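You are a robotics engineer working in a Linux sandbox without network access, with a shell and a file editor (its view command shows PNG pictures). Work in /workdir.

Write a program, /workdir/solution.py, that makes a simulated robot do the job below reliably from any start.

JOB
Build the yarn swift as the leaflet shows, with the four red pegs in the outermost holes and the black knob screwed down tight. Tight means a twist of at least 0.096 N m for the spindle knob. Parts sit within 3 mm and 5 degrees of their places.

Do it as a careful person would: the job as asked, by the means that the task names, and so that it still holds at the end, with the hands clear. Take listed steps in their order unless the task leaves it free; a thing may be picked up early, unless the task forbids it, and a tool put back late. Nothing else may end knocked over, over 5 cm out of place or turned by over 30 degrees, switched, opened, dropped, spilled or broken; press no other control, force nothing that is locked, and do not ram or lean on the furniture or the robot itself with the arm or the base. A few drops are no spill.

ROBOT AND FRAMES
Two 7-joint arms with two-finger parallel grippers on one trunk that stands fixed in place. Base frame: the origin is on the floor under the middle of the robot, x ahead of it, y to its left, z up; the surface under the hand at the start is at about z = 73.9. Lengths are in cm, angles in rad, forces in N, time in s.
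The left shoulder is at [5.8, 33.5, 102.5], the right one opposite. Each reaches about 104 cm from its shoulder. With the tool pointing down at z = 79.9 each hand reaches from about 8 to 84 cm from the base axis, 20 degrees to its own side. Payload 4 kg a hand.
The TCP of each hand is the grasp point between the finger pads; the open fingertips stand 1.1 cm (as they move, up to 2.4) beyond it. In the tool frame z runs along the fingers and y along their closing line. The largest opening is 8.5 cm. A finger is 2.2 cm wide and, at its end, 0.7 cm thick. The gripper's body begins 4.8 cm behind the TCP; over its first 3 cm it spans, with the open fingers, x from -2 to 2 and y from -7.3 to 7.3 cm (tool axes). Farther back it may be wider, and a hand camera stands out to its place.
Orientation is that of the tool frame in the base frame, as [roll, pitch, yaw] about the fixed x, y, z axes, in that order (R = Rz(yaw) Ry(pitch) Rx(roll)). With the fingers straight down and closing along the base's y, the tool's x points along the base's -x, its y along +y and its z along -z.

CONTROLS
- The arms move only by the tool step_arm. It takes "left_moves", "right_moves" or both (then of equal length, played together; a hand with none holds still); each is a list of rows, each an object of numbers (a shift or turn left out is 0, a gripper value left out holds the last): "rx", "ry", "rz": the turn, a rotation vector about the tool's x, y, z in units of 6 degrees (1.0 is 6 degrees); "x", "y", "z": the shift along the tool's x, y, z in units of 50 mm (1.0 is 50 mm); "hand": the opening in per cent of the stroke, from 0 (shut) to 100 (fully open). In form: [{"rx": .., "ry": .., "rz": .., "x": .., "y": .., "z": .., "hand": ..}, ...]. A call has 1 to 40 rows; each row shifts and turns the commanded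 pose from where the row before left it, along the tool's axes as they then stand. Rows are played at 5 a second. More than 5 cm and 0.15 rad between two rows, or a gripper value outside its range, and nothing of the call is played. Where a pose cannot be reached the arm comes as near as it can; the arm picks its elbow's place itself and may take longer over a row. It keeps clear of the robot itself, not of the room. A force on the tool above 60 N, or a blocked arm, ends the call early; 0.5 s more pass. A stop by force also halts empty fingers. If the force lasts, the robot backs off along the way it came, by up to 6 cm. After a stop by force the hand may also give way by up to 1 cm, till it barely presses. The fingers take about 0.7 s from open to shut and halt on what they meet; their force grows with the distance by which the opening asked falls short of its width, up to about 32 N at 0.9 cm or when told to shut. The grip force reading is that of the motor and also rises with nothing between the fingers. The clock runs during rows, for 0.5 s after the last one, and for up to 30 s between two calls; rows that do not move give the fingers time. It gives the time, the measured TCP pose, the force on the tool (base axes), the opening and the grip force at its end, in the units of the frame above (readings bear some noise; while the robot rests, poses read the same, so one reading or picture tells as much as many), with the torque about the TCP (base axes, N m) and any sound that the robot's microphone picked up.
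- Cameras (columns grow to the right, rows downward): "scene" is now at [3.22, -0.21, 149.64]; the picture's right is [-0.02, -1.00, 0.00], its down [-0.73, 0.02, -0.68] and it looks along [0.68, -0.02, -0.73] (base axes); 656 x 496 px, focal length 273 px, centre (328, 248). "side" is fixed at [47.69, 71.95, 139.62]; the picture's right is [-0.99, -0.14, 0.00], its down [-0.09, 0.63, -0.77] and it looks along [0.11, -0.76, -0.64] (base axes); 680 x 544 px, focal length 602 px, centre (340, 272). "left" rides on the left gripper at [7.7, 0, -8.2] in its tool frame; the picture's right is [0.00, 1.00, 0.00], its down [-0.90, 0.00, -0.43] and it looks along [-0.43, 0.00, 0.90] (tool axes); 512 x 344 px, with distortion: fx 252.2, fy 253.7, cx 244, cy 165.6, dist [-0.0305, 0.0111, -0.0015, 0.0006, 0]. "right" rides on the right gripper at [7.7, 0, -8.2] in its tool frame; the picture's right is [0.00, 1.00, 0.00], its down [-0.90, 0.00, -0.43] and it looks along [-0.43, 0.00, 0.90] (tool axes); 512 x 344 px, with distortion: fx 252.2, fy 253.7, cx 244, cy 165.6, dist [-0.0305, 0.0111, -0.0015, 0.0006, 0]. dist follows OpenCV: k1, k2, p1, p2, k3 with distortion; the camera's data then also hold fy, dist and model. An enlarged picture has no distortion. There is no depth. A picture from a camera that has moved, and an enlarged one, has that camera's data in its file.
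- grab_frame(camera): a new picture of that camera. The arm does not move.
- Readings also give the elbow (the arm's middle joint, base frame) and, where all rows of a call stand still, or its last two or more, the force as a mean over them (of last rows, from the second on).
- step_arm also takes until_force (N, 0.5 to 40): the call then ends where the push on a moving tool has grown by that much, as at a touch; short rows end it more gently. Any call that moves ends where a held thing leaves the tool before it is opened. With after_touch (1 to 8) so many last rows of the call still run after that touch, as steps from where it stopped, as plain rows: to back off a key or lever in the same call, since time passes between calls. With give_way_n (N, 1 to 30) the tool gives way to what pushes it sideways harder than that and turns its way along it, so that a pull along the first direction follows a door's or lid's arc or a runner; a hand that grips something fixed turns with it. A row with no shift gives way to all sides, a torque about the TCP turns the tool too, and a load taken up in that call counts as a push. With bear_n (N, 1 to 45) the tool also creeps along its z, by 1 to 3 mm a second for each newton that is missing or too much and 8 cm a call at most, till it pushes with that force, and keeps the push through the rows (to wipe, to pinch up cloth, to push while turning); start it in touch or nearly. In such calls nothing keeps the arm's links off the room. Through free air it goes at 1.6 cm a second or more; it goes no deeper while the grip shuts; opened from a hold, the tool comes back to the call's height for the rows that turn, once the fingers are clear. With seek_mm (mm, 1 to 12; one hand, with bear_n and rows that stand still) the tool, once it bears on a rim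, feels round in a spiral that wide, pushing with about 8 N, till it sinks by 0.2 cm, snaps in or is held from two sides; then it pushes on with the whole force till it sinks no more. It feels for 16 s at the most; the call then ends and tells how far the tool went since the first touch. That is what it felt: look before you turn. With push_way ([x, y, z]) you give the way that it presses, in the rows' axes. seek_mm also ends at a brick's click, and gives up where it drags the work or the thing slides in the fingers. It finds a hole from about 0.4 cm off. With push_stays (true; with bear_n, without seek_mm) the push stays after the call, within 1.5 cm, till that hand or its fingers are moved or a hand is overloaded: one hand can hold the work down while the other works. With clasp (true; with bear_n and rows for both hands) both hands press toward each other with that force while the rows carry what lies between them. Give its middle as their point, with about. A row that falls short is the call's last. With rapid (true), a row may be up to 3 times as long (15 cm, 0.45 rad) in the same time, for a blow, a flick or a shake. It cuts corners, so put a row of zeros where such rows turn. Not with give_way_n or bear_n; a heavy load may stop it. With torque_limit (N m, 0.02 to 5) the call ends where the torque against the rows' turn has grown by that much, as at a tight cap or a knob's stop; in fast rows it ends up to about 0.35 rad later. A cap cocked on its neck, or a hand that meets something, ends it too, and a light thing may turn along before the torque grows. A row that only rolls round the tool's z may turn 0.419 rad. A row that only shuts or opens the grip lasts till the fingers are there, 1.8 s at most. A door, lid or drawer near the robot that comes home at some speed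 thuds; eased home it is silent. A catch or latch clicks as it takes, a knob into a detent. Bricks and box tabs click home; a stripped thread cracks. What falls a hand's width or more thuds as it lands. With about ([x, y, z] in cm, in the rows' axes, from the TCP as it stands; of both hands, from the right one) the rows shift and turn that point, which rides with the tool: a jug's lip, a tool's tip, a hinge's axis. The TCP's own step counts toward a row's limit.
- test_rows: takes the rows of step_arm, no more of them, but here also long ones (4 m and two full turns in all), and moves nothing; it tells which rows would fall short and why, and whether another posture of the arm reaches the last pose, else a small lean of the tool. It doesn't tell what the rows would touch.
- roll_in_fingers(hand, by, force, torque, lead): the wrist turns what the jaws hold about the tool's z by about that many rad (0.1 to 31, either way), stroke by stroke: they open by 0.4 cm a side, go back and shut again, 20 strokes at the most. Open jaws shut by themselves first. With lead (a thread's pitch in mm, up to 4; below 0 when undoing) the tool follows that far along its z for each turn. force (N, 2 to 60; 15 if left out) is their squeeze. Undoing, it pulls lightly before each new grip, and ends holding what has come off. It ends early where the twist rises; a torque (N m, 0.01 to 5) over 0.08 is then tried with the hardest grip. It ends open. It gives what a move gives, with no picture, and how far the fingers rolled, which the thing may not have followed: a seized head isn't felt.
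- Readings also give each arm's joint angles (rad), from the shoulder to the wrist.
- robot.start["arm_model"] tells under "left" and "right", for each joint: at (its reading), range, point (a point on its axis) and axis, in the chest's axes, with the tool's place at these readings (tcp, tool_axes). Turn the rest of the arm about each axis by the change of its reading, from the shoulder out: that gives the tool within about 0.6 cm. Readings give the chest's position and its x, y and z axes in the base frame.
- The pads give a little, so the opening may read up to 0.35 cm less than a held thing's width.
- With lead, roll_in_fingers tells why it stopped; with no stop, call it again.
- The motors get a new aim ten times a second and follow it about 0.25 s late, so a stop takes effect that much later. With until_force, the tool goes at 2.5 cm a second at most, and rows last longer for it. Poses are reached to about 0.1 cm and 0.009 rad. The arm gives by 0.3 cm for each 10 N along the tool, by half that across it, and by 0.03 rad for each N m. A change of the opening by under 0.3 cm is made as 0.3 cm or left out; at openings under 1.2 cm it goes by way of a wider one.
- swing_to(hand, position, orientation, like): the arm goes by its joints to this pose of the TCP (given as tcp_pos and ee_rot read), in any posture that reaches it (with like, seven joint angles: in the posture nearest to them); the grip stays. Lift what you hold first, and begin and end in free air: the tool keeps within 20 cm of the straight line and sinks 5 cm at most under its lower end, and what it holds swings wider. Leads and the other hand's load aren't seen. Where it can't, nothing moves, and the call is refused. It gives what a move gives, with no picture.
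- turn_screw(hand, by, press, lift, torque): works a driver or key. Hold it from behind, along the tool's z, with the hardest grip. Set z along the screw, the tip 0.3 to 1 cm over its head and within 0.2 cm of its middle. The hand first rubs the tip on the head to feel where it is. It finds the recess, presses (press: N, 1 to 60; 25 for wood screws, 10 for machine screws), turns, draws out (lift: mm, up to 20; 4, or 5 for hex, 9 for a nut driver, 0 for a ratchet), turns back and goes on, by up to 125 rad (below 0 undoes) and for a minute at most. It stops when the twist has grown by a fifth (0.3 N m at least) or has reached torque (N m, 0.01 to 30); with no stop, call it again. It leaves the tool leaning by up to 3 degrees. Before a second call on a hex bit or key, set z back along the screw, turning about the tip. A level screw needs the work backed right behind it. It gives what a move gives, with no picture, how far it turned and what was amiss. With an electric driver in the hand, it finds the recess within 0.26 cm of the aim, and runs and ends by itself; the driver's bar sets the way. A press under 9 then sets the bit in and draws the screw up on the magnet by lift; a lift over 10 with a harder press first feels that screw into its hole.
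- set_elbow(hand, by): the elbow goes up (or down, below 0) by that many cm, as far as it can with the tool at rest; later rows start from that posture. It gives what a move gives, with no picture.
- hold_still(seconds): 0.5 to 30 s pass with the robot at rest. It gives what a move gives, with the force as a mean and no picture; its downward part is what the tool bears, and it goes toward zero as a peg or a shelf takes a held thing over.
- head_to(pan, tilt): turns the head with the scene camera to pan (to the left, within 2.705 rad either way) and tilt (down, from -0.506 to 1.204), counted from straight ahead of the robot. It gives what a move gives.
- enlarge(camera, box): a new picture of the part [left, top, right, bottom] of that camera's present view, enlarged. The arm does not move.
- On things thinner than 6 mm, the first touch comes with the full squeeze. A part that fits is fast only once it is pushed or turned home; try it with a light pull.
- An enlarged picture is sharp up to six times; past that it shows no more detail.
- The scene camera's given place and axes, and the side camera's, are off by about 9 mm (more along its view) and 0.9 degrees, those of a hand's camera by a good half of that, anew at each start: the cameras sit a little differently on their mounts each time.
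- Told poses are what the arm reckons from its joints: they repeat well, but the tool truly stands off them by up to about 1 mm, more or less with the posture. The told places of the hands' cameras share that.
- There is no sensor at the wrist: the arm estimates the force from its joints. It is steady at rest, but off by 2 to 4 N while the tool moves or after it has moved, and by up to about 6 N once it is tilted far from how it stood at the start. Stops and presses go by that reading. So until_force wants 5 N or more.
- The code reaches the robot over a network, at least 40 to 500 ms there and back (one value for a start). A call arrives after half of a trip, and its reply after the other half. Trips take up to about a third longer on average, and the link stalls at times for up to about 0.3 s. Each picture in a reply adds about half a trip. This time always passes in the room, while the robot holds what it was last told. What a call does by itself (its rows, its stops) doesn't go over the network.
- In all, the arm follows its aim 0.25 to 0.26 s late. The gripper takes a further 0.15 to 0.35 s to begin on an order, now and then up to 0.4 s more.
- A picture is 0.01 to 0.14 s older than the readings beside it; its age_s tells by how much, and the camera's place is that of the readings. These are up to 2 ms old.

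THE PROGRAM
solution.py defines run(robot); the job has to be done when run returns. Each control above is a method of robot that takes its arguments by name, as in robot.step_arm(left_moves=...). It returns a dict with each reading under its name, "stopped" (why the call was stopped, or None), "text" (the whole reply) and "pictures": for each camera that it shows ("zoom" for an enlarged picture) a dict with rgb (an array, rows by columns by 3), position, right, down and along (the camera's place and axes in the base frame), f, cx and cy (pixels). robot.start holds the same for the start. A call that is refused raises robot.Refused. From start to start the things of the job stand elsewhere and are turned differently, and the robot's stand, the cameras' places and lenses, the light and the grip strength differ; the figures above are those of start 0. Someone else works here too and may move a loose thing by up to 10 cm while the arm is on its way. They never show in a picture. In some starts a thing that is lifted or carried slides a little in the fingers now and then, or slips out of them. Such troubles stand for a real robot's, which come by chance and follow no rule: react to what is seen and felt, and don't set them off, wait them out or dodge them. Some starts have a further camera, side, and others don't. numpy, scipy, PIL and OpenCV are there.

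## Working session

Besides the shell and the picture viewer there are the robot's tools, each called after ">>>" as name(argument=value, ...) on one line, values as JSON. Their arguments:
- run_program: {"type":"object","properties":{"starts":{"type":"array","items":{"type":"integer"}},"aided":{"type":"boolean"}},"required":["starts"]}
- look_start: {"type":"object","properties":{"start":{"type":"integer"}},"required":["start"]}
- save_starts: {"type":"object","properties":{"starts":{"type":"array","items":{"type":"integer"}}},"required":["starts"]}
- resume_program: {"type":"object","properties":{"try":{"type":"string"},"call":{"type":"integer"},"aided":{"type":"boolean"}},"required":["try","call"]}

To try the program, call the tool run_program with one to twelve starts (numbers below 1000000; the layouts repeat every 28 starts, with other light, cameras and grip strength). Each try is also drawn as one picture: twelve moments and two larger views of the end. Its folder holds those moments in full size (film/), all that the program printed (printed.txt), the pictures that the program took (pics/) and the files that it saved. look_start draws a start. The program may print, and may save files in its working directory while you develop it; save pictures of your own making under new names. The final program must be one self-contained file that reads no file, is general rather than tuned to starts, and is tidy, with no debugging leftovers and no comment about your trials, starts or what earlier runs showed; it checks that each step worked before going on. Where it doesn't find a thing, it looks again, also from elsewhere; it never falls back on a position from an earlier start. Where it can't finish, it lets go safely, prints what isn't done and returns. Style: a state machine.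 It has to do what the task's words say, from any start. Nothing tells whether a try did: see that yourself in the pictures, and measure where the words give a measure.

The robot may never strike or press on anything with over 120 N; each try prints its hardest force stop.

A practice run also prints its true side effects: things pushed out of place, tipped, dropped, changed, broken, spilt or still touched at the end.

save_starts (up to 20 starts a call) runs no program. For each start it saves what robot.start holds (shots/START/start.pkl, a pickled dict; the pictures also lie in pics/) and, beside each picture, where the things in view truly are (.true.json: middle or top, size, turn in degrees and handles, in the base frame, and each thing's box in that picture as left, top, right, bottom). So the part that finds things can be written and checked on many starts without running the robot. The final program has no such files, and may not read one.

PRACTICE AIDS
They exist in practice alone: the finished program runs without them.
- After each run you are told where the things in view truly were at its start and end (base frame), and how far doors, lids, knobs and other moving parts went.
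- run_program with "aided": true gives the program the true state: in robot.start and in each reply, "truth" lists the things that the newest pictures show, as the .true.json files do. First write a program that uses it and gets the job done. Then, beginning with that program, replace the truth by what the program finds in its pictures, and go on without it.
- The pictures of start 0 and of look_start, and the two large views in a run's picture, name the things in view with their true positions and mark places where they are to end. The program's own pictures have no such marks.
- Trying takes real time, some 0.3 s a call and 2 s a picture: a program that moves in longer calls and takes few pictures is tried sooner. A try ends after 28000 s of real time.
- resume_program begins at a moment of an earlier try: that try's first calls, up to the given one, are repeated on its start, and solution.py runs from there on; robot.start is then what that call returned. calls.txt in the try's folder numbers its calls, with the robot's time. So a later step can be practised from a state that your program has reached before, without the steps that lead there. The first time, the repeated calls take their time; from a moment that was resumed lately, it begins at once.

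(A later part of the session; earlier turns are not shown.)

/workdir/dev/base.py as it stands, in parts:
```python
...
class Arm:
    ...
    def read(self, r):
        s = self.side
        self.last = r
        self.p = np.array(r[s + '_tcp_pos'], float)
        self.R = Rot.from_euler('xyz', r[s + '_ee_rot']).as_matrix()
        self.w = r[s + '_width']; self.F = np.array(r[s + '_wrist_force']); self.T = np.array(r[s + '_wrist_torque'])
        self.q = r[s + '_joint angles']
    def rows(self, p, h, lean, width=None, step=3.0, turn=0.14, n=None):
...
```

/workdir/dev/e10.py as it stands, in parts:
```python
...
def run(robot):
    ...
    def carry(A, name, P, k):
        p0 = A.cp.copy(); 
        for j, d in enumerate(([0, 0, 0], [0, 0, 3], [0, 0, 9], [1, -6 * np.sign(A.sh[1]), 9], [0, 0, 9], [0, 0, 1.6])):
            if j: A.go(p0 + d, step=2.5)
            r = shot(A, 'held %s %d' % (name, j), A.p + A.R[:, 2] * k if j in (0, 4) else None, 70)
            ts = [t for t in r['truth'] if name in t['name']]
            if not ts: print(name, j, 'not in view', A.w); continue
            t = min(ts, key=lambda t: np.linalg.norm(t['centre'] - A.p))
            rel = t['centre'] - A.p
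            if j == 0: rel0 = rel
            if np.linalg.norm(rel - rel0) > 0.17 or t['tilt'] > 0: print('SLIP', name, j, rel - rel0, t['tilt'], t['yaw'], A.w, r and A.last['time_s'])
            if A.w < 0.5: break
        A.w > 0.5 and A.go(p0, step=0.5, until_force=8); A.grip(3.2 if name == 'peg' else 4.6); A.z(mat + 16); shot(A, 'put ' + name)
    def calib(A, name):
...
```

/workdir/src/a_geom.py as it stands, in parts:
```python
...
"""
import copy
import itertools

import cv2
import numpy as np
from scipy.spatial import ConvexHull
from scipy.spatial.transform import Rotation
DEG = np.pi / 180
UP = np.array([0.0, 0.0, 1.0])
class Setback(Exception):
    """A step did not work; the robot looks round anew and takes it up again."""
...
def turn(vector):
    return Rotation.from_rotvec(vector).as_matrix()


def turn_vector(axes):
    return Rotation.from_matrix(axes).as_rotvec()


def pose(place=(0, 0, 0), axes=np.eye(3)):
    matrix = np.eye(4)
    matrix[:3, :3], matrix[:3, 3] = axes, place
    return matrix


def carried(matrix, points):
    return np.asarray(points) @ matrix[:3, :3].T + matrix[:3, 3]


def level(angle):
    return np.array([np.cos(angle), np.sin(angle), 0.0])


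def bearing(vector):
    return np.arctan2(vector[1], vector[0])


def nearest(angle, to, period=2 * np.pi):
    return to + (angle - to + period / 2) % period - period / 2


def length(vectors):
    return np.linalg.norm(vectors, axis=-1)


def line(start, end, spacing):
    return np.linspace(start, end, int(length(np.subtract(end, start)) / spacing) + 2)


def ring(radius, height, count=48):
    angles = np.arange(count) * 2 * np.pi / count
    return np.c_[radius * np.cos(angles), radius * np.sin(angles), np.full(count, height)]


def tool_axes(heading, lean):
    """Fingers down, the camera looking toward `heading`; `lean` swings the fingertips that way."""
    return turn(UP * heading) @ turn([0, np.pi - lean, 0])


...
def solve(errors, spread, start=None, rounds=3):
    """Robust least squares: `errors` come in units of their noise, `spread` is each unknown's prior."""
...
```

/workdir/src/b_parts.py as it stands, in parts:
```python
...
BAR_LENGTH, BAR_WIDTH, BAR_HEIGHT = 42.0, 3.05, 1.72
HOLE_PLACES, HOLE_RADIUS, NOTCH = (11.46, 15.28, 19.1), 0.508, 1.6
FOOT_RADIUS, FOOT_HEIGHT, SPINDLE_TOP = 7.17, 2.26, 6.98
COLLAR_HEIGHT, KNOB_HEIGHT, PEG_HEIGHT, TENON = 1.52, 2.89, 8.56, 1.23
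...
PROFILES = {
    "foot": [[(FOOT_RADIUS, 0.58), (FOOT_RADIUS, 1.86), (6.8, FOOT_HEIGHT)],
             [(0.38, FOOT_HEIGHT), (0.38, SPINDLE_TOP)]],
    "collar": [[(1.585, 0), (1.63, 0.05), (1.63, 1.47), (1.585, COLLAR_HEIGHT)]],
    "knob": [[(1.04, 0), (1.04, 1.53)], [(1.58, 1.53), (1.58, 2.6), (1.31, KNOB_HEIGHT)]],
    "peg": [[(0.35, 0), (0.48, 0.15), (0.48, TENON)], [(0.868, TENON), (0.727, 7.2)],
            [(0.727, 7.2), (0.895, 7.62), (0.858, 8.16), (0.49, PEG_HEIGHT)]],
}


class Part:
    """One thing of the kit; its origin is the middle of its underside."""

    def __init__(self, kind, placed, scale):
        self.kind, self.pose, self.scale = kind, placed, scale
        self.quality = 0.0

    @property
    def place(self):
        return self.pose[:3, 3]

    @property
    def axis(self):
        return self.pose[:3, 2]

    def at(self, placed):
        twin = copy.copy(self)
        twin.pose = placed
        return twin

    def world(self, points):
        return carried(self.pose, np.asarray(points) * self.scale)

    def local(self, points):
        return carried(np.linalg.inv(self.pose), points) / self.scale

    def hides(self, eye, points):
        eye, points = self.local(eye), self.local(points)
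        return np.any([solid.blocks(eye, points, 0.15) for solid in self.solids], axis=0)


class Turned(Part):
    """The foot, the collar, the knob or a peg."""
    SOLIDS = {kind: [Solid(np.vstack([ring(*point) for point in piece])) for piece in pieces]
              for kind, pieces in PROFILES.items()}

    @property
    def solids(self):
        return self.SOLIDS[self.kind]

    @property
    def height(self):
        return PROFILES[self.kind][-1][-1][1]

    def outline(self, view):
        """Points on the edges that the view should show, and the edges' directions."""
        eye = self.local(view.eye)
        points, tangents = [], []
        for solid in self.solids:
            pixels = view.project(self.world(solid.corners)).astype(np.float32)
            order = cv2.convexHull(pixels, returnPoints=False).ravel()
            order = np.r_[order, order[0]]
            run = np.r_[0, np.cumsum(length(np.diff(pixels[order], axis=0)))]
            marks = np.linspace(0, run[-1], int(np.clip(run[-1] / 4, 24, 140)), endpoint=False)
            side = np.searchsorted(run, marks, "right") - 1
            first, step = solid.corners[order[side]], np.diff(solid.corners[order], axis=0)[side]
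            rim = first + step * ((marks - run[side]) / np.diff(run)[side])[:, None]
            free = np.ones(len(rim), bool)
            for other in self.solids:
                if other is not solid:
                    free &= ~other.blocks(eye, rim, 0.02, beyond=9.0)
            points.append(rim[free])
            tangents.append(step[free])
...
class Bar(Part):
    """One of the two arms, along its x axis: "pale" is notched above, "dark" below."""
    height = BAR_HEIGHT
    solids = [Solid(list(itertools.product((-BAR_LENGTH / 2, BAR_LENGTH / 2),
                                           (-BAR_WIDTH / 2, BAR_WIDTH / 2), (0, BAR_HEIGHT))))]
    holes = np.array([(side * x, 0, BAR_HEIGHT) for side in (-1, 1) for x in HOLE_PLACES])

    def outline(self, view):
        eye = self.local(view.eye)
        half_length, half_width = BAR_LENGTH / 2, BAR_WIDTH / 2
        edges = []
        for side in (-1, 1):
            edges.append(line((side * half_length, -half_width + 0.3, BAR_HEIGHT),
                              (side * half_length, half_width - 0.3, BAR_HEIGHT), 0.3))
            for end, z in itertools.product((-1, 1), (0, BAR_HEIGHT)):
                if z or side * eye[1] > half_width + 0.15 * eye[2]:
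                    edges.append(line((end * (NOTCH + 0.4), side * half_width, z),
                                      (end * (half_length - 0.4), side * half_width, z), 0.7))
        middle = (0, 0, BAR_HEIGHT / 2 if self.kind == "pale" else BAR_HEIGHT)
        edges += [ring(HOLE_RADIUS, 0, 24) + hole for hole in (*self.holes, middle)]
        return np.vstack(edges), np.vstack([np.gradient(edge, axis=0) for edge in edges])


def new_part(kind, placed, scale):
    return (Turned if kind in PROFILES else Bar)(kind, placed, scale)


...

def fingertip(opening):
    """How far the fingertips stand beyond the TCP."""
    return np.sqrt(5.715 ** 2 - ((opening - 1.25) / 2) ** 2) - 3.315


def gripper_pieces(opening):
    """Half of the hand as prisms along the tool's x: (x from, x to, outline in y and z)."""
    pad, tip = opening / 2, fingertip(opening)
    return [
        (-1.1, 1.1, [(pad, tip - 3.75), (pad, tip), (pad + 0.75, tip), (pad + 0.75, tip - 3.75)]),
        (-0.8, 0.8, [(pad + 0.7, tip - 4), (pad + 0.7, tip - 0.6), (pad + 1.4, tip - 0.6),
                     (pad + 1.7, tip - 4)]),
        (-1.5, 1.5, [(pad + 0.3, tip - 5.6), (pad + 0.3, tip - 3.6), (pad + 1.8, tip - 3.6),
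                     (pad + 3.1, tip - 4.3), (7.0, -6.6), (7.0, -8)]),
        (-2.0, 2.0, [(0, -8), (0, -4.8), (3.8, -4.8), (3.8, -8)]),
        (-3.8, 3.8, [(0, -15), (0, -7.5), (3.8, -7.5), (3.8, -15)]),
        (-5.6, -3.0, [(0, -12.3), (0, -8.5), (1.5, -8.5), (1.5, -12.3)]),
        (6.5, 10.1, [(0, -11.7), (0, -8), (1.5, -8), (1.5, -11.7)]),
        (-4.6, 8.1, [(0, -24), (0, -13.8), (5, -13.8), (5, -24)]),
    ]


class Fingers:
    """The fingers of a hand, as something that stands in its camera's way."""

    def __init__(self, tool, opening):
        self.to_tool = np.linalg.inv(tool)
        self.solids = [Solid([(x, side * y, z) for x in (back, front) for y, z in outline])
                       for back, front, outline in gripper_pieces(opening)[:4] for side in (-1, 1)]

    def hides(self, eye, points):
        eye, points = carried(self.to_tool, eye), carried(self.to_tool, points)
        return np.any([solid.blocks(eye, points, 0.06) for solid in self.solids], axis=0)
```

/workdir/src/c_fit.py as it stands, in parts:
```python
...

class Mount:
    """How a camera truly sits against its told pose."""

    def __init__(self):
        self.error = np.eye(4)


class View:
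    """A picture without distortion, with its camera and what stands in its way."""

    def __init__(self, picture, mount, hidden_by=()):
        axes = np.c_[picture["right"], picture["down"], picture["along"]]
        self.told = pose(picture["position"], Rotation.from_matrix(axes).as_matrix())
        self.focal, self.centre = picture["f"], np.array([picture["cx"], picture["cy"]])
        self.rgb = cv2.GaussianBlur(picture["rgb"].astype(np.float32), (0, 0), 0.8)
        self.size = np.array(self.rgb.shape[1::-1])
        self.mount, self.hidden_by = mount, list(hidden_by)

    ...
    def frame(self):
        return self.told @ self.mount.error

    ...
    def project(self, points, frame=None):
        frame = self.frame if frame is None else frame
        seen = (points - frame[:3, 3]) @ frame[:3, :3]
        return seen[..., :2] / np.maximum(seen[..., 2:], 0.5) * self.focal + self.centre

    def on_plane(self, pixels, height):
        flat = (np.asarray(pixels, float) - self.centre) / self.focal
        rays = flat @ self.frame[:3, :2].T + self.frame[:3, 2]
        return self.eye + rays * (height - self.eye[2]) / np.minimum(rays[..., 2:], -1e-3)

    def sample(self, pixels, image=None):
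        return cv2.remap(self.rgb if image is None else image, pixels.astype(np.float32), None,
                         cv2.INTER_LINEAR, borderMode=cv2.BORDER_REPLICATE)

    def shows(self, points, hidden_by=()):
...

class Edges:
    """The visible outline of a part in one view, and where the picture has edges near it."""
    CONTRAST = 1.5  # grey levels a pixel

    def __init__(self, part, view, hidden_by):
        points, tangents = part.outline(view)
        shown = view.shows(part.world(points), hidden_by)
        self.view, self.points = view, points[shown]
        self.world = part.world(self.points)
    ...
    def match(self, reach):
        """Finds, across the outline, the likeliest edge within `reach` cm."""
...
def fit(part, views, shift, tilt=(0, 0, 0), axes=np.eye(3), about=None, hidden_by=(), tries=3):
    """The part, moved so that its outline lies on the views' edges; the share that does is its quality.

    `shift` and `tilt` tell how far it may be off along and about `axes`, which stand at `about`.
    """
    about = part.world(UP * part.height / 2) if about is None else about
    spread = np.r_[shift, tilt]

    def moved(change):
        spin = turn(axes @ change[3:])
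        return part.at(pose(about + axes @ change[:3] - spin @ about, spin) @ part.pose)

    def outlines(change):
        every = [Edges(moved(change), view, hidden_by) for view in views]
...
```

```bash
cd /workdir && python3 - <<'E'
import re
a=open('src/a_geom.py').read()
a=a.replace('''import copy
import itertools

import cv2''','''import copy
import enum
import itertools
from typing import NamedTuple

import cv2''')
a=a.replace('''def ring(radius''','''def around(point, reach):
    return point + reach * np.vstack([np.eye(3), -np.eye(3)])


def ring(radius''')
a=a.replace('''def level(angle):''','''def seen_from(frame, placed):
    return np.linalg.inv(frame) @ placed


def level(angle):''')
open('src/a_geom.py','w').write(a)

b=open('src/b_parts.py').read()
b=b.replace('''            [(0.727, 7.2), (0.895, 7.62), (0.858, 8.16), (0.49, PEG_HEIGHT)]],
}
''','''            [(0.727, 7.2), (0.895, 7.62), (0.858, 8.16), (0.49, PEG_HEIGHT)]],
    "stand": [[(3.1, -0.2), (3.1, TENON)]],  # a peg's share of the block that it comes in
}
''')
b=b.replace('''    def at(self, placed):
''','''    @property
    def middle(self):
        return self.world(UP * self.height / 2)

    @property
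    def upright(self):
        return self.axis[2] > 0.99

    @property
    def shape(self):
        """Points all over its outside."""
        return self.world(self.skin)

    def at(self, placed):
''')
b=b.replace('''    def hides(self, eye, points):
        eye, points = self.local(eye), self.local(points)
''','''    def moved(self, shift=(0, 0, 0), spin=np.eye(3), about=np.zeros(3)):
        return self.at(pose(about + shift - spin @ about, spin) @ self.pose)

    def hides(self, eye, points):
        eye, points = self.local(eye), self.local(points)
''')
b=b.replace('''              for kind, pieces in PROFILES.items()}

    @property
    def solids(self):
        return self.SOLIDS[self.kind]

    @property
    def height(self):
        return PROFILES[self.kind][-1][-1][1]
''','''              for kind, pieces in PROFILES.items()}

    def __init__(self, kind, placed, scale):
        super().__init__(kind, placed, scale)
        self.solids, self.height = self.SOLIDS[kind], PROFILES[kind][-1][-1][1]
        rings = [ring(radius, height, 8 + int(5 * radius)) for piece in PROFILES[kind]
                 for lower, upper in zip(piece, piece[1:]) for radius, height in line(lower, upper, 1.5)]
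        self.skin = self.focus = np.vstack([np.zeros(3), *rings])

    def columns(self):
        """What it takes up, seen from above: rows of two end points, a radius and the height of the top."""
        return [[*self.world(UP * piece[0][1])[:2], *self.world(UP * piece[-1][1])[:2],
                 max(piece)[0] * self.scale, self.world(solid.corners)[:, 2].max()]
                for piece, solid in zip(PROFILES[self.kind], self.solids)]

    def headings(self):
        """The headings with which a hand can hold it, its axis lying flat between the pads."""
        if abs(self.axis[2]) > 0.99:
            return np.arange(36) * 10 * DEG
        return bearing(self.axis) + np.array([0, np.pi])
''')
b=b.replace('''    holes = np.array([(side * x, 0, BAR_HEIGHT) for side in (-1, 1) for x in HOLE_PLACES])
''','''    holes = np.array([(side * x, 0, BAR_HEIGHT) for side in (-1, 1) for x in HOLE_PLACES])
    skin = np.vstack([line(corner, corner * (-1, 1, 1), 1.0) for corner in solids[0].corners[:4]])
    focus = solids[0].corners * (0.15, 1, 1)

    @property
    def heading(self):
        return bearing(self.pose[:3, 0])

    def columns(self):
        stops = self.world(line((0.5 - BAR_LENGTH / 2, 0, BAR_HEIGHT), (BAR_LENGTH / 2 - 0.5, 0, BAR_HEIGHT), 15))
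        return [[*start[:2], *end[:2], BAR_WIDTH / 2 * self.scale, max(start[2], end[2])]
                for start, end in zip(stops, stops[1:])]

    def headings(self):
        return self.heading + np.array([0, np.pi])
''')
b=b.replace('''def fingertip(opening):''','''PAD = 1.1  # half the width of a finger

# For each kind: the height at which it is held, its width there, and how far the fingertips go past that.
GRIPS = {"foot": (5.0, 0.76, 2.0), "collar": (0.76, 3.26, 0.5), "knob": (2.07, 3.16, 0.7), "peg": (4.4, 1.6, 2.0),
         "pale": (0.86, BAR_WIDTH, 0.5), "dark": (0.86, BAR_WIDTH, 0.5)}
BAR_GRIP = 3.3  # an arm is held this far from its middle, so that the camera sees the spindle's hole


def fingertip(opening):''')
b=b.replace('''        (-1.1, 1.1, [(pad, tip - 3.75)''','''        (-PAD, PAD, [(pad, tip - 3.75)''')
b=b.replace('''class Fingers:''','''def gripper_skin(opening):
    """Points all over the hand, in the tool's frame."""
    return np.array([(x, side * y, z) for back, front, outline in gripper_pieces(opening) for side in (-1, 1)
                     for start, end in zip(outline, outline[1:] + outline[:1])
                     for y, z in line(start, end, 1.6)[1:] if z > -18
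                     for x in np.linspace(back, front, int((front - back) / 1.6) + 2)])


class Fingers:''')
open('src/b_parts.py','w').write(b)

c=open('src/c_fit.py').read()
i=c.index('class Mount:'); j=c.index('class View:')
c=c[:i]+c[j:]
c=c.replace('''    def __init__(self, picture, mount, hidden_by=()):''','''    def __init__(self, picture, camera):''')
c=c.replace('''        self.mount, self.hidden_by = mount, list(hidden_by)''','''        self.camera, self.hidden_by = camera, camera.hidden_by''')
c=c.replace('self.told @ self.mount.error','self.told @ self.camera.error')
c=c.replace('''class Edges:''','''class Camera:
    """A camera of the robot; `error` is how it truly sits against its told pose."""

    def __init__(self, robot, name):
        self.robot, self.name = robot, name
        self.error, self.hidden_by = np.eye(4), []
        self.lens = View(robot.start["pictures"][name], self)
        self.told = self.lens.told

    def look(self, points=None):
        """A new view: the whole, or enlarged to show these points."""
        size = self.lens.size
        corner, span = np.zeros(2), size
        if points is not None:
            pixels = np.clip(self.lens.project(points, self.told @ self.error), 0, size)
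            span = size * np.clip(1.25 * max(np.ptp(pixels, axis=0) / size) + 0.04, 1 / 6, 1)
            corner = np.clip((pixels.min(0) + pixels.max(0) - span) / 2, 0, size - span)
        box = [int(edge) for edge in (*corner, *(corner + span))]
        view = View(self.robot.enlarge(camera=self.name, box=box)["pictures"]["zoom"], self)
        self.told = view.told
        return view


class Edges:''')
c=c.replace('''    about = part.world(UP * part.height / 2) if about is None else about''','''    about = part.middle if about is None else about''')
c=c.replace('''        spin = turn(axes @ change[3:])
        return part.at(pose(about + axes @ change[:3] - spin @ about, spin) @ part.pose)''','''        return part.moved(axes @ change[:3], turn(axes @ change[3:]), about)''')
open('src/c_fit.py','w').write(c)
E
cat > src/d_calib.py <<'E'


# ---------------------------------------------------------------- calibration

def calibrate_hand(camera, views, sightings, bar):
    """Sets the camera's error so that its views agree on the bar; returns the bar, with its true scale.

    `sightings` are the bar as fitted to each view alone.
    """
    seen = [Edges(sighting, view, ()) for view, sighting in zip(views, sightings)]
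    for edges in seen:
        edges.match(0.06)
    found = np.concatenate([edges.found for edges in seen])

    def adjusted(change):
        camera.error = pose(change[:3], turn(change[3:6]))
        there = bar.moved(change[6:9], turn(UP * change[9]), bar.place)
        there.scale = bar.scale * (1 + change[10])
        return there

    change = np.zeros(11)
    for ease in (60, 20, 6, 2):
        def errors(trial):
            there = adjusted(trial)
            return np.concatenate([edges.errors(there) for edges in seen]) / ease, found * 0.04 * ease ** 2

        change = solve(errors, [0.4, 0.4, 0.8] + [0.5 * DEG] * 3 + [2, 2, 2, 3 * DEG, 0.04], change)
    result = adjusted(change)
    result.quality = float(min(np.mean(abs(edges.errors(result)[edges.found]) < 4) for edges in seen))
    return result


def calibrate_head(view, sightings, bars):
    """Sets the camera's error so that the bars, as it saw them, come to lie where the hands measured them."""
    pixels = view.project(np.vstack([sighting.world(Bar.holes) for sighting in sightings]))
    holes = np.vstack([bar.world(Bar.holes * np.sign(np.cos(bar.heading - sighting.heading) * np.r_[1, 0, 0] + UP))
                       for bar, sighting in zip(bars, sightings)])

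    def errors(change):
        frame = view.told @ pose(change[:3], turn(change[3:]))
        miss = (view.project(holes, frame) - pixels) * view.depth(holes)[:, None] / view.focal
        return miss.ravel() / ease, ease ** 2 * 30

    change = None
    for ease in (3, 0.3):
        change = solve(errors, [0.6, 0.6, 1.2] + [0.6 * DEG] * 3, change)
    view.camera.error = pose(change[:3], turn(change[3:]))
E
cat > src/e_find.py <<'E'


# ---------------------------------------------------------------- the work place

CELL = 0.25  # cm a pixel in views from above
RIM_HEIGHT, RIM_WIDTH, TRAY_FLOOR = 0.45, 0.9, 0.6
BEHIND_TRAY = 15  # the hands keep within this of the tray's far side, clear of the leaflet

# Log of red over green, of blue over green and of brightness, each against the mat's: middle and spread.
COLOURS = {
    "mat": ((0, 0, 0), (0.08, 0.09, 0.5)),
    "foot": ((0.38, -0.18, 0.65), (0.17, 0.2, 0.35)),
    "pale": ((0.38, -0.16, 0.7), (0.17, 0.2, 0.35)),
    "dark": ((0.42, 0.0, 0.0), (0.2, 0.2, 0.35)),
    "collar": ((0.12, 0.22, 0.9), (0.14, 0.2, 0.4)),
    "knob": ((0.15, 0.24, -0.3), (0.14, 0.15, 0.7)),
    "peg": ((1.3, 0, -0.2), (0.42, 9, 0.9)),
}


def tones(rgb):
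    logs = np.log(rgb + 6)
    return np.stack([logs[..., 0] - logs[..., 1], logs[..., 2] - logs[..., 1], np.log(rgb.mean(-1) + 6)], -1)


def likeness(against_mat, kind):
    middle, spread = COLOURS[kind]
    return np.exp(-0.5 * length((against_mat - middle) / spread) ** 2).astype(np.float32)


def plan_grid(centre, heading, half, cell=CELL):
    """Places on a level rectangle, as a picture whose columns run along `heading`."""
    along, across = np.meshgrid(*[cell * np.arange(-int(size / cell), int(size / cell) + 1) for size in half],
                                indexing="ij")
    return centre + along[..., None] * level(heading) + across[..., None] * level(heading + np.pi / 2)


class Tray:
    """The green mat: its middle, the heading of its short side and its half sizes."""

    def __init__(self, view, height):
        grid = plan_grid((65, 0, height), 0, (40, 70))
        seen = tones(view.sample(view.project(grid)))
        red, blue = seen[..., 0], seen[..., 1]
        green = (red < 0.08) & (blue > -0.5) & (blue < -0.08) & (red + blue < -0.16)
        for _ in range(2):
            green = cv2.morphologyEx(green.astype(np.uint8), cv2.MORPH_OPEN, np.ones((3, 3)))
            joined = cv2.morphologyEx(green, cv2.MORPH_CLOSE, np.ones((23, 21)))
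            count, labels, stats, _ = cv2.connectedComponentsWithStats(green & joined)
            if count < 2:
                raise Setback("the tray is not in sight")
            mat = labels == 1 + stats[1:, cv2.CC_STAT_AREA].argmax()
            green = likeness(seen - np.median(seen[mat], axis=0), "mat") > 0.15
        corners = cv2.boxPoints(cv2.minAreaRect(grid[mat][:, :2].astype(np.float32)))
        short, long = sorted(np.diff(corners[:3], axis=0), key=length)
        self.centre = np.r_[corners.mean(0), height]
        self.heading = nearest(bearing(short), 0, np.pi)
        self.half = np.array([length(short), length(long)]) / 2
        if not (11 < self.half[0] < 19 and 33 < self.half[1] < 48):
            raise Setback("the tray is not in sight")

    def grid(self, beyond, cell=CELL):
        return plan_grid(self.centre, self.heading, self.half + beyond, cell)

    def margin(self, points):
        """How far inside the rim the points lie."""
        return (self.half - abs((points - self.centre) @ turn(UP * self.heading))[..., :2]).min(-1)

    def floor(self, points):
        """The height of the mat, the rim or the table under the points."""
        margin = self.margin(points)
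        return self.centre[2] + np.where(margin > 0, 0, np.where(margin > -RIM_WIDTH, RIM_HEIGHT, -TRAY_FLOOR))


class Obstacles:
    """The tray and things on it, as upright columns to keep clear of."""

    def __init__(self, tray, things):
        behind = tray.centre + (tray.half[0] + BEHIND_TRAY + 20) * level(tray.heading)
        along = 60 * level(tray.heading + np.pi / 2)
        wall = [*(behind - along)[:2], *(behind + along)[:2], 20, tray.centre[2] + 30]
        rows = np.array([wall] + [column for thing in things for column in thing.columns()])
        self.tray, self.starts, self.runs = tray, rows[:, :2], rows[:, 2:4] - rows[:, :2]
        self.radii, self.tops = rows[:, 4], rows[:, 5]

    def beside(self, points):
        """How far each point lies outside each column, seen from above."""
        offsets = points[:, None, :2] - self.starts
        shares = np.clip((offsets * self.runs).sum(2) / np.maximum(length(self.runs) ** 2, 1e-9), 0, 1)
        return length(offsets - shares[..., None] * self.runs) - self.radii

    def room(self, points):
        """The least gap between the points and the columns, with some allowance for sideways errors."""
        return np.maximum(self.beside(points) - 0.25, points[:, 2:] - self.tops).min()

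    def ground(self, points, margin=0.0):
        """The height of the highest thing under each point, or within `margin` of it."""
        return np.maximum(self.tray.floor(points), ((self.beside(points) < margin) * self.tops).max(1))

    def rise(self, points, margin):
        """How far the points have to go up to clear everything by `margin`."""
        return max(0.0, (self.ground(points, margin) + margin - points[:, 2]).max())


# ---------------------------------------------------------------- finding things

SURE = 0.6  # the share of a part's outline that has to show

# Length, width and height of the patch that each thing makes.
PATCHES = {"foot": (14, 14, 2), "pale": (42, 3.2, 1.5), "dark": (42, 3.2, 1.5),
           "collar": (3.2, 3.2, 1), "knob": (3.2, 3.2, 1.7), "peg": (7, 1.6, 0.9)}


def patches(kind, view, tray, known, count):
    """Middles and headings of the likeliest patches of the kind's colour and size, apart from known things."""
    long, wide, height = PATCHES[kind]
    mat = tray.grid(-2, 2.0).reshape(-1, 3)
    mat = mat[view.shows(mat, known)]
    if len(mat) < 10:
        return []
    image = likeness(tones(view.rgb) - np.median(tones(view.sample(view.project(mat)[None]))[0], axis=0), kind)
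    for part in known:
        for corners in (part.world(solid.corners) for solid in part.solids if part.kind != "stand"):
            if view.depth(corners).min() > 3:
                cv2.fillConvexPoly(image, cv2.convexHull(view.project(corners).round().astype(np.int32)), 0)
    grid = tray.grid(15) + UP * height
    above = view.sample(view.project(grid), np.pad(image[1:-1, 1:-1], 1))
    offsets = plan_grid(np.zeros(3), tray.heading, [long / 2 + 1.75] * 2)
    headings = np.arange(0, np.pi, wide / long / 2) if long > wide else np.zeros(1)
    scores = []
    for heading in headings:
        along, across = abs(offsets @ level(heading)), abs(offsets @ level(heading + np.pi / 2))
        outside = np.hypot(np.maximum(along - (long - wide) / 2, 0), across) - wide / 2
        inner, outer = outside < -0.2, (outside > 0.4) & (outside < 1.5)
        scores.append(cv2.filter2D(above, -1, (inner / inner.sum() - outer / outer.sum()).astype(np.float32)))
    score, way = np.max(scores, axis=0), np.argmax(scores, axis=0)
    found = []
    while len(found) < count and score.max() > 0.12:
        peak = np.unravel_index(score.argmax(), score.shape)
        found.append((grid[peak], headings[way[peak]]))
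        along, across = (abs((grid - grid[peak]) @ level(found[-1][1] + quarter)) for quarter in (0, np.pi / 2))
        score[(along < 0.7 * long) & (across < wide)] = 0
    return found


def attitudes(kind, heading):
    """The ways in which a kind of thing may rest, the usual one first: its axes and the height of its middle."""
    def tipped(towards, angle=90):
        return turn(UP * towards) @ turn([0, angle * DEG, 0])

    if kind == "collar":
        return [(np.eye(3), COLLAR_HEIGHT / 2)] + [(tipped(step * 30 * DEG), 1.63) for step in range(6)]
    if kind == "knob":
        return ([(tipped(0, angle), KNOB_HEIGHT / 2) for angle in (0, 180)]
                + [(tipped(step * 30 * DEG, 82), 1.5) for step in range(12)])
    if kind == "peg":
        return [(np.eye(3), PEG_HEIGHT / 2 + 0.1), (tipped(heading), 0.88), (tipped(heading + np.pi), 0.88)]
    return [(np.eye(3), SPINDLE_TOP / 2)] if kind == "foot" else [(tipped(heading, 0), BAR_HEIGHT / 2)]


def settle(part, views, shift, hidden_by, height=0.3):
    """Fits a part that rests somewhere near where it is thought to be."""
    spread = (shift, shift, height)
    if isinstance(part, Bar):
        tilt = np.array([3 * height, 3 * height, 3 * shift]) * DEG
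        return fit(part, views, spread, tilt, part.pose[:3, :3], hidden_by=hidden_by)
    if abs(part.axis[2]) > 0.99:
        return fit(part, views, spread, hidden_by=hidden_by)
    return fit(part, views, spread, (0, 5 * DEG, 10 * DEG), turn(UP * bearing(part.axis)), hidden_by=hidden_by)


def identify(kind, patch, view, tray, scale, known):
    """The best fitting part at a patch, resting on the first surface along that line of sight."""
    spot, heading = patch
    ground = Obstacles(tray, [thing for thing in known if thing.kind in ("foot", "pale", "dark")]).ground
    best = None
    for axes, height in attitudes(kind, heading):
        part = new_part(kind, pose(axes=axes), scale)
        seen_at = PATCHES[kind][2] if kind == "foot" else height * scale
        for base in sorted({*ground(line(spot, view.on_plane(view.project(spot), spot[2] + 10), 1.0))}):
            middle = view.on_plane(view.project(spot), base + seen_at)
            if abs(ground(middle[None], 0.5)[0] - base) < 1.1:
                there = part.moved(middle + UP * (height * scale - seen_at) - part.middle)
                there = settle(there, [view], 0.7, known, 0.4)
                there.quality -= 0.06 * (not there.upright)
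                best = there if best is None or there.quality > best.quality else best
        if best and best.quality > 0.72:
            break
    return best


def search(camera, whole, kind, tray, scale, known, doubted=()):
    """A thing of this kind that the camera sees apart from the known ones, or None."""
    found = patches(kind, whole, tray, known, 3)
    for patch in sorted(found, key=lambda patch: any(length((patch[0] - spot)[:2]) < 3 for spot in doubted)):
        long, wide, _ = PATCHES[kind]
        ends = patch[0] + np.outer((-1, 1), level(patch[1])) * (long - wide) / 2
        view = camera.look(np.vstack([around(end, wide / 2 + 1.5) for end in ends]))
        part = identify(kind, patch, view, tray, scale, known)
        if part and part.quality > SURE - 0.05:
            return part
    return None
E
cat > src/f_arm.py <<'E'


# ---------------------------------------------------------------- the arms

class Stance(NamedTuple):
    """A pose of the tool with its fingers closing along a level line."""
    place: np.ndarray
    heading: float
    lean: float

    @property
    def tool(self):
        return pose(self.place, tool_axes(self.heading, self.lean))

    def shifted(self, by):
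        return self._replace(place=self.place + by)

    def at_least(self, height):
        return self.shifted(UP * max(0, height - self.place[2]))

    def way_to(self, goal, step, swing):
        turned = np.hypot(goal.heading - self.heading, goal.lean - self.lean)
        count = int(max(length(goal.place - self.place) / step, turned / swing)) + 1
        return [Stance(*(a + (b - a) * k / count for a, b in zip(self, goal))) for k in range(1, count + 1)]


class Arm:
    """One arm with its camera; `load` is the part that it holds, posed in the tool's frame."""
    REACH, HAND_LENGTH, ROLL = 71.0, 31.0, 130 * DEG

    def __init__(self, robot, side):
        self.robot, self.side, self.sign = robot, side, 1 if side == "left" else -1
        self.shoulder = np.array([6.0, 33.3 * self.sign, 102.5])
        self.rest = Stance(np.array([30.0, 55.0 * self.sign, 105.0]), np.pi + self.sign * 20 * DEG, 0.0)
        self.camera, self.mount, self.load = Camera(robot, side), None, None
        self.read(robot.start)

    def read(self, reply):
        place, angles, self.opening, joints = (np.array(reply[f"{self.side}_{name}"], float)
                                               for name in ("tcp_pos", "ee_rot", "width", "joint angles"))
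        self.tool = pose(place, Rotation.from_euler("xyz", angles).as_matrix())
        heading = nearest(bearing(self.tool[:3, 1]) - np.pi / 2, self.inward(place) - self.sign * joints[6])
        self.stance = Stance(place, heading, np.arcsin(self.tool[:3, 2] @ level(heading)))
        self.mount = seen_from(self.tool, self.camera.told) if self.mount is None else self.mount
        self.camera.told = self.tool @ self.mount
        self.camera.hidden_by = [Fingers(self.tool, self.opening)]
        return reply

    @property
    def held(self):
        return self.load.at(self.tool @ self.load.pose)

    def span(self, point):
        return length((point - self.shoulder)[..., :2])

    def inward(self, point):
        """The heading at which the wrist's roll is in the middle of its range."""
        return bearing(point - self.shoulder) + np.pi

    def standing(self, place, heading, lean):
        return Stance(place, nearest(heading, self.inward(place)), lean)

    def stretch(self, stance):
        return length(stance.place - self.HAND_LENGTH * stance.tool[:3, 2] - self.shoulder)

    def reaches(self, stance, rise=8.0):
        return (abs(stance.heading - self.inward(stance.place)) < self.ROLL
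                and self.stretch(stance) > 28 and self.stretch(stance.shifted(UP * rise)) < self.REACH)

    def rows(self, stances, step, swing):
        rows, tool = [], self.tool
        for start, end in zip((self.stance, *stances), stances):
            for stance in start.way_to(end, step, swing):
                change, tool = seen_from(tool, stance.tool), stance.tool
                values = np.r_[change[:3, 3] / 5, turn_vector(change[:3, :3]) / (6 * DEG)]
                rows.append(dict(zip(("x", "y", "z", "rx", "ry", "rz"), values.tolist())))
        return rows

    def can_pass(self, *stances):
        reply = self.robot.test_rows(**{f"{self.side}_moves": self.rows(stances, 12, 0.5)[:40]})
        return "every row is in reach" in reply["text"]

    def play(self, rows, **options):
        return self.read(self.robot.step_arm(**{f"{self.side}_moves": rows}, **options))["stopped"]

    def move(self, *stances, step=3.0, touch=None):
        """Goes through the stances in straight lines; with `touch` (N) it may stop short at a contact."""
        rows = self.rows(stances, step, 0.13)
        for first in range(0, len(rows), 40):
            stopped = self.play(rows[first:first + 40], **({"until_force": touch} if touch else {}))
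            self.check_load()
            if stopped and touch:
                return
            if stopped:
                raise Setback(f"the {self.side} arm was stopped: {stopped}")
        if length(self.stance.place - stances[-1].place) > 1.2:
            raise Setback(f"the {self.side} arm fell short")

    def grip(self, opening):
        self.play([{"hand": 100 * opening / 8.5}])

    def check_load(self):
        if self.load and abs(self.opening - GRIPS[self.load.kind][1] * self.load.scale) > 0.45:
            raise Setback(f"the {self.load.kind} is not in the hand")

    def wait(self, seconds):
        self.read(self.robot.hold_still(seconds=seconds))
E
cat > src/g_plan.py <<'E'


# ---------------------------------------------------------------- planning

LEANS = np.array([0, -8, -15, -22, -28, -34]) * DEG
TIPPING_LEANS = np.arange(-55, 36, 5) * DEG  # for a part that has to be tipped over on the way


def opening_for(part):
    return GRIPS[part.kind][1] * part.scale + 1.5


def tipping(axis, heading):
    """The angle by which an axis leans from the upright toward the heading."""
    return np.arctan2(axis @ level(heading), axis[2])


class Planner:
    """Chooses how an arm takes a part and how it sets it down, among obstacles."""

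    def __init__(self, obstacles, part):
        self.obstacles, self.part = obstacles, part
        self.hand = gripper_skin(opening_for(part))

    def strain(self, arm, stance, coming_from):
        """The cost of a stance; infinite where it is out of reach or the open hand has no room."""
        if not (arm.reaches(stance) and -56 * DEG < stance.lean < 37 * DEG):
            return np.inf
        room = self.obstacles.room(carried(stance.tool, self.hand))
        easy_lean = -15 * DEG if self.part.kind == "peg" else 0
        return np.inf if room < 0.05 else (
            ((stance.lean - easy_lean) / (20 * DEG)) ** 2 + 3 * max(0, 1.2 - room) ** 2
            + ((stance.heading - arm.inward(stance.place)) / (90 * DEG)) ** 2
            + 0.5 * min(abs(stance.heading - coming_from), 0.5))

    def grasp(self, arm, heading, lean, goal):
        """The stance that takes the part with the fingertips clear of the ground here and at the goal."""
        part, axes = self.part, tool_axes(heading, lean)
        height, width, bite = np.array(GRIPS[part.kind]) * part.scale
        aside = BAR_GRIP * np.sign(part.pose[:3, 0] @ level(heading)) if isinstance(part, Bar) else 0
        point = carried(part.pose, (aside, 0, height))
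        pads = point + np.outer((-0.5, 0.5), axes[:, 1]) * opening_for(part)
        depth = point[2] - max(part.shape[:, 2].min(), *self.obstacles.tray.floor(pads)) - 0.2
        if depth < 0.1 + 0.45 * abs(np.sin(2 * lean)):
            return None
        bite = min(bite, (depth - PAD * abs(np.sin(lean))) / np.cos(lean))
        if goal.upright and not part.upright:
            last_lean = min(abs(lean + tipping(part.axis, heading)), 1.0)
            bite = min(bite, (height - 0.2 - PAD * np.sin(last_lean)) / np.cos(last_lean))
        return arm.standing(point + axes[:, 2] * (bite - fingertip(width)), heading, lean)

    @staticmethod
    def placing(arm, load, goal, heading):
        """The stance near this heading in which the load comes to stand as the goal does."""
        lean = nearest(np.arctan2(-load.axis[0], -load.axis[2]) - tipping(goal.axis, heading), 0)
        if isinstance(load, Bar):
            held = load.at(pose(axes=tool_axes(heading, lean)) @ load.pose)
            heading += nearest(goal.heading - held.heading, 0, np.pi)
        return arm.standing(goal.place - tool_axes(heading, lean) @ load.place, heading, lean)

    def placings(self, arm, load, goal, coming_from):
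        """The possible placings with their costs, the best first."""
        stances = (self.placing(arm, load, goal, heading) for heading in goal.headings())
        costs = ((self.strain(arm, stance, coming_from), stance) for stance in stances)
        return sorted((entry for entry in costs if entry[0] < np.inf), key=lambda entry: entry[0])

    def transfers(self, arms, goal):
        """The possible ways to bring the part to the goal, as (cost, arm, grasp, placing), the best first."""
        found = []
        tipped = abs(self.part.axis[2] - goal.axis[2]) > 0.3
        for arm, lean in itertools.product(arms, TIPPING_LEANS if tipped else LEANS):
            grasps = filter(None, (self.grasp(arm, heading, lean, goal) for heading in self.part.headings()))
            costs = [(self.strain(arm, grasp, arm.stance.heading), grasp) for grasp in grasps]
            for cost, grasp in sorted(costs, key=lambda entry: entry[0])[:2]:
                if cost < np.inf:
                    load = self.part.at(seen_from(grasp.tool, self.part.pose))
                    cost += 0.5 * (length(arm.stance.place - grasp.place) > 20)
                    found += [(cost + more, arm, grasp, placing)
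                              for more, placing in self.placings(arm, load, goal, grasp.heading)[:1]]
        return sorted(found, key=lambda entry: entry[0])


def free_spots(tray, things, radius, cell):
    """Places on the mat with this much room round them."""
    spots = tray.grid(-radius, cell).reshape(-1, 3)
    return spots[Obstacles(tray, things).beside(spots).min(1) > radius]


def best_cross(arms, tray, spot, scale, things):
    """The cost and heading of the best way for the pale arm to lie on a spindle at this spot."""
    loose = [thing for thing in things if thing.kind not in ("foot", "collar", "pale")]
    beside_pale = Obstacles(tray, loose).beside
    beside_dark = Obstacles(tray, [thing for thing in loose if thing.kind != "dark"]).beside
    pegs = np.array([thing.place for thing in things if thing.kind == "peg"])
    pegger = min(arms, key=lambda arm: arm.span(pegs).sum())
    costs = {}
    for heading in np.arange(0, np.pi, 5 * DEG):
        ways = level(heading), level(heading + np.pi / 2)
        ends = np.array([[spot - way * scale * BAR_LENGTH / 2, spot + way * scale * BAR_LENGTH / 2] for way in ways])
        gaps = np.array([beside(line(*pair, 1.0)).min() for beside, pair in zip((beside_pale, beside_dark), ends)])
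        holes = spot + (ends.reshape(4, 3) - spot) * 2 * HOLE_PLACES[-1] / BAR_LENGTH
        costs[heading] = (25 * np.sum(np.maximum(0, 5.5 - gaps) ** 2) + 1000 * (gaps.min() < 2.2)
                          + np.sum(np.maximum(0, pegger.span(holes) - 72) ** 2)
                          + np.sum(np.maximum(0, -tray.margin(holes)) ** 2))
    return min(zip(costs.values(), costs))


def best_spot(arms, tray, foot, things):
    """Where the foot should stand, so that every part can be brought there and the knob screwed from above."""
    def cost(spot):
        if min(arm.span(spot) for arm in arms) > 67:
            return np.inf
        spans = [min(max(arm.span(spot), arm.span(thing.place)) for arm in arms)
                 for thing in things if thing.kind in ("collar", "knob", "dark")]
        moving = length((spot - foot.place)[:2])
        return (best_cross(arms, tray, spot, foot.scale, things)[0] + np.sum(np.maximum(0, np.array(spans) - 72) ** 2)
                + (moving > 0) * (250 + 5 * moving))

    return min([foot.place, *free_spots(tray, things, FOOT_RADIUS * foot.scale + 1.2, 1.5)], key=cost)
E
```

```text
(no output)
```

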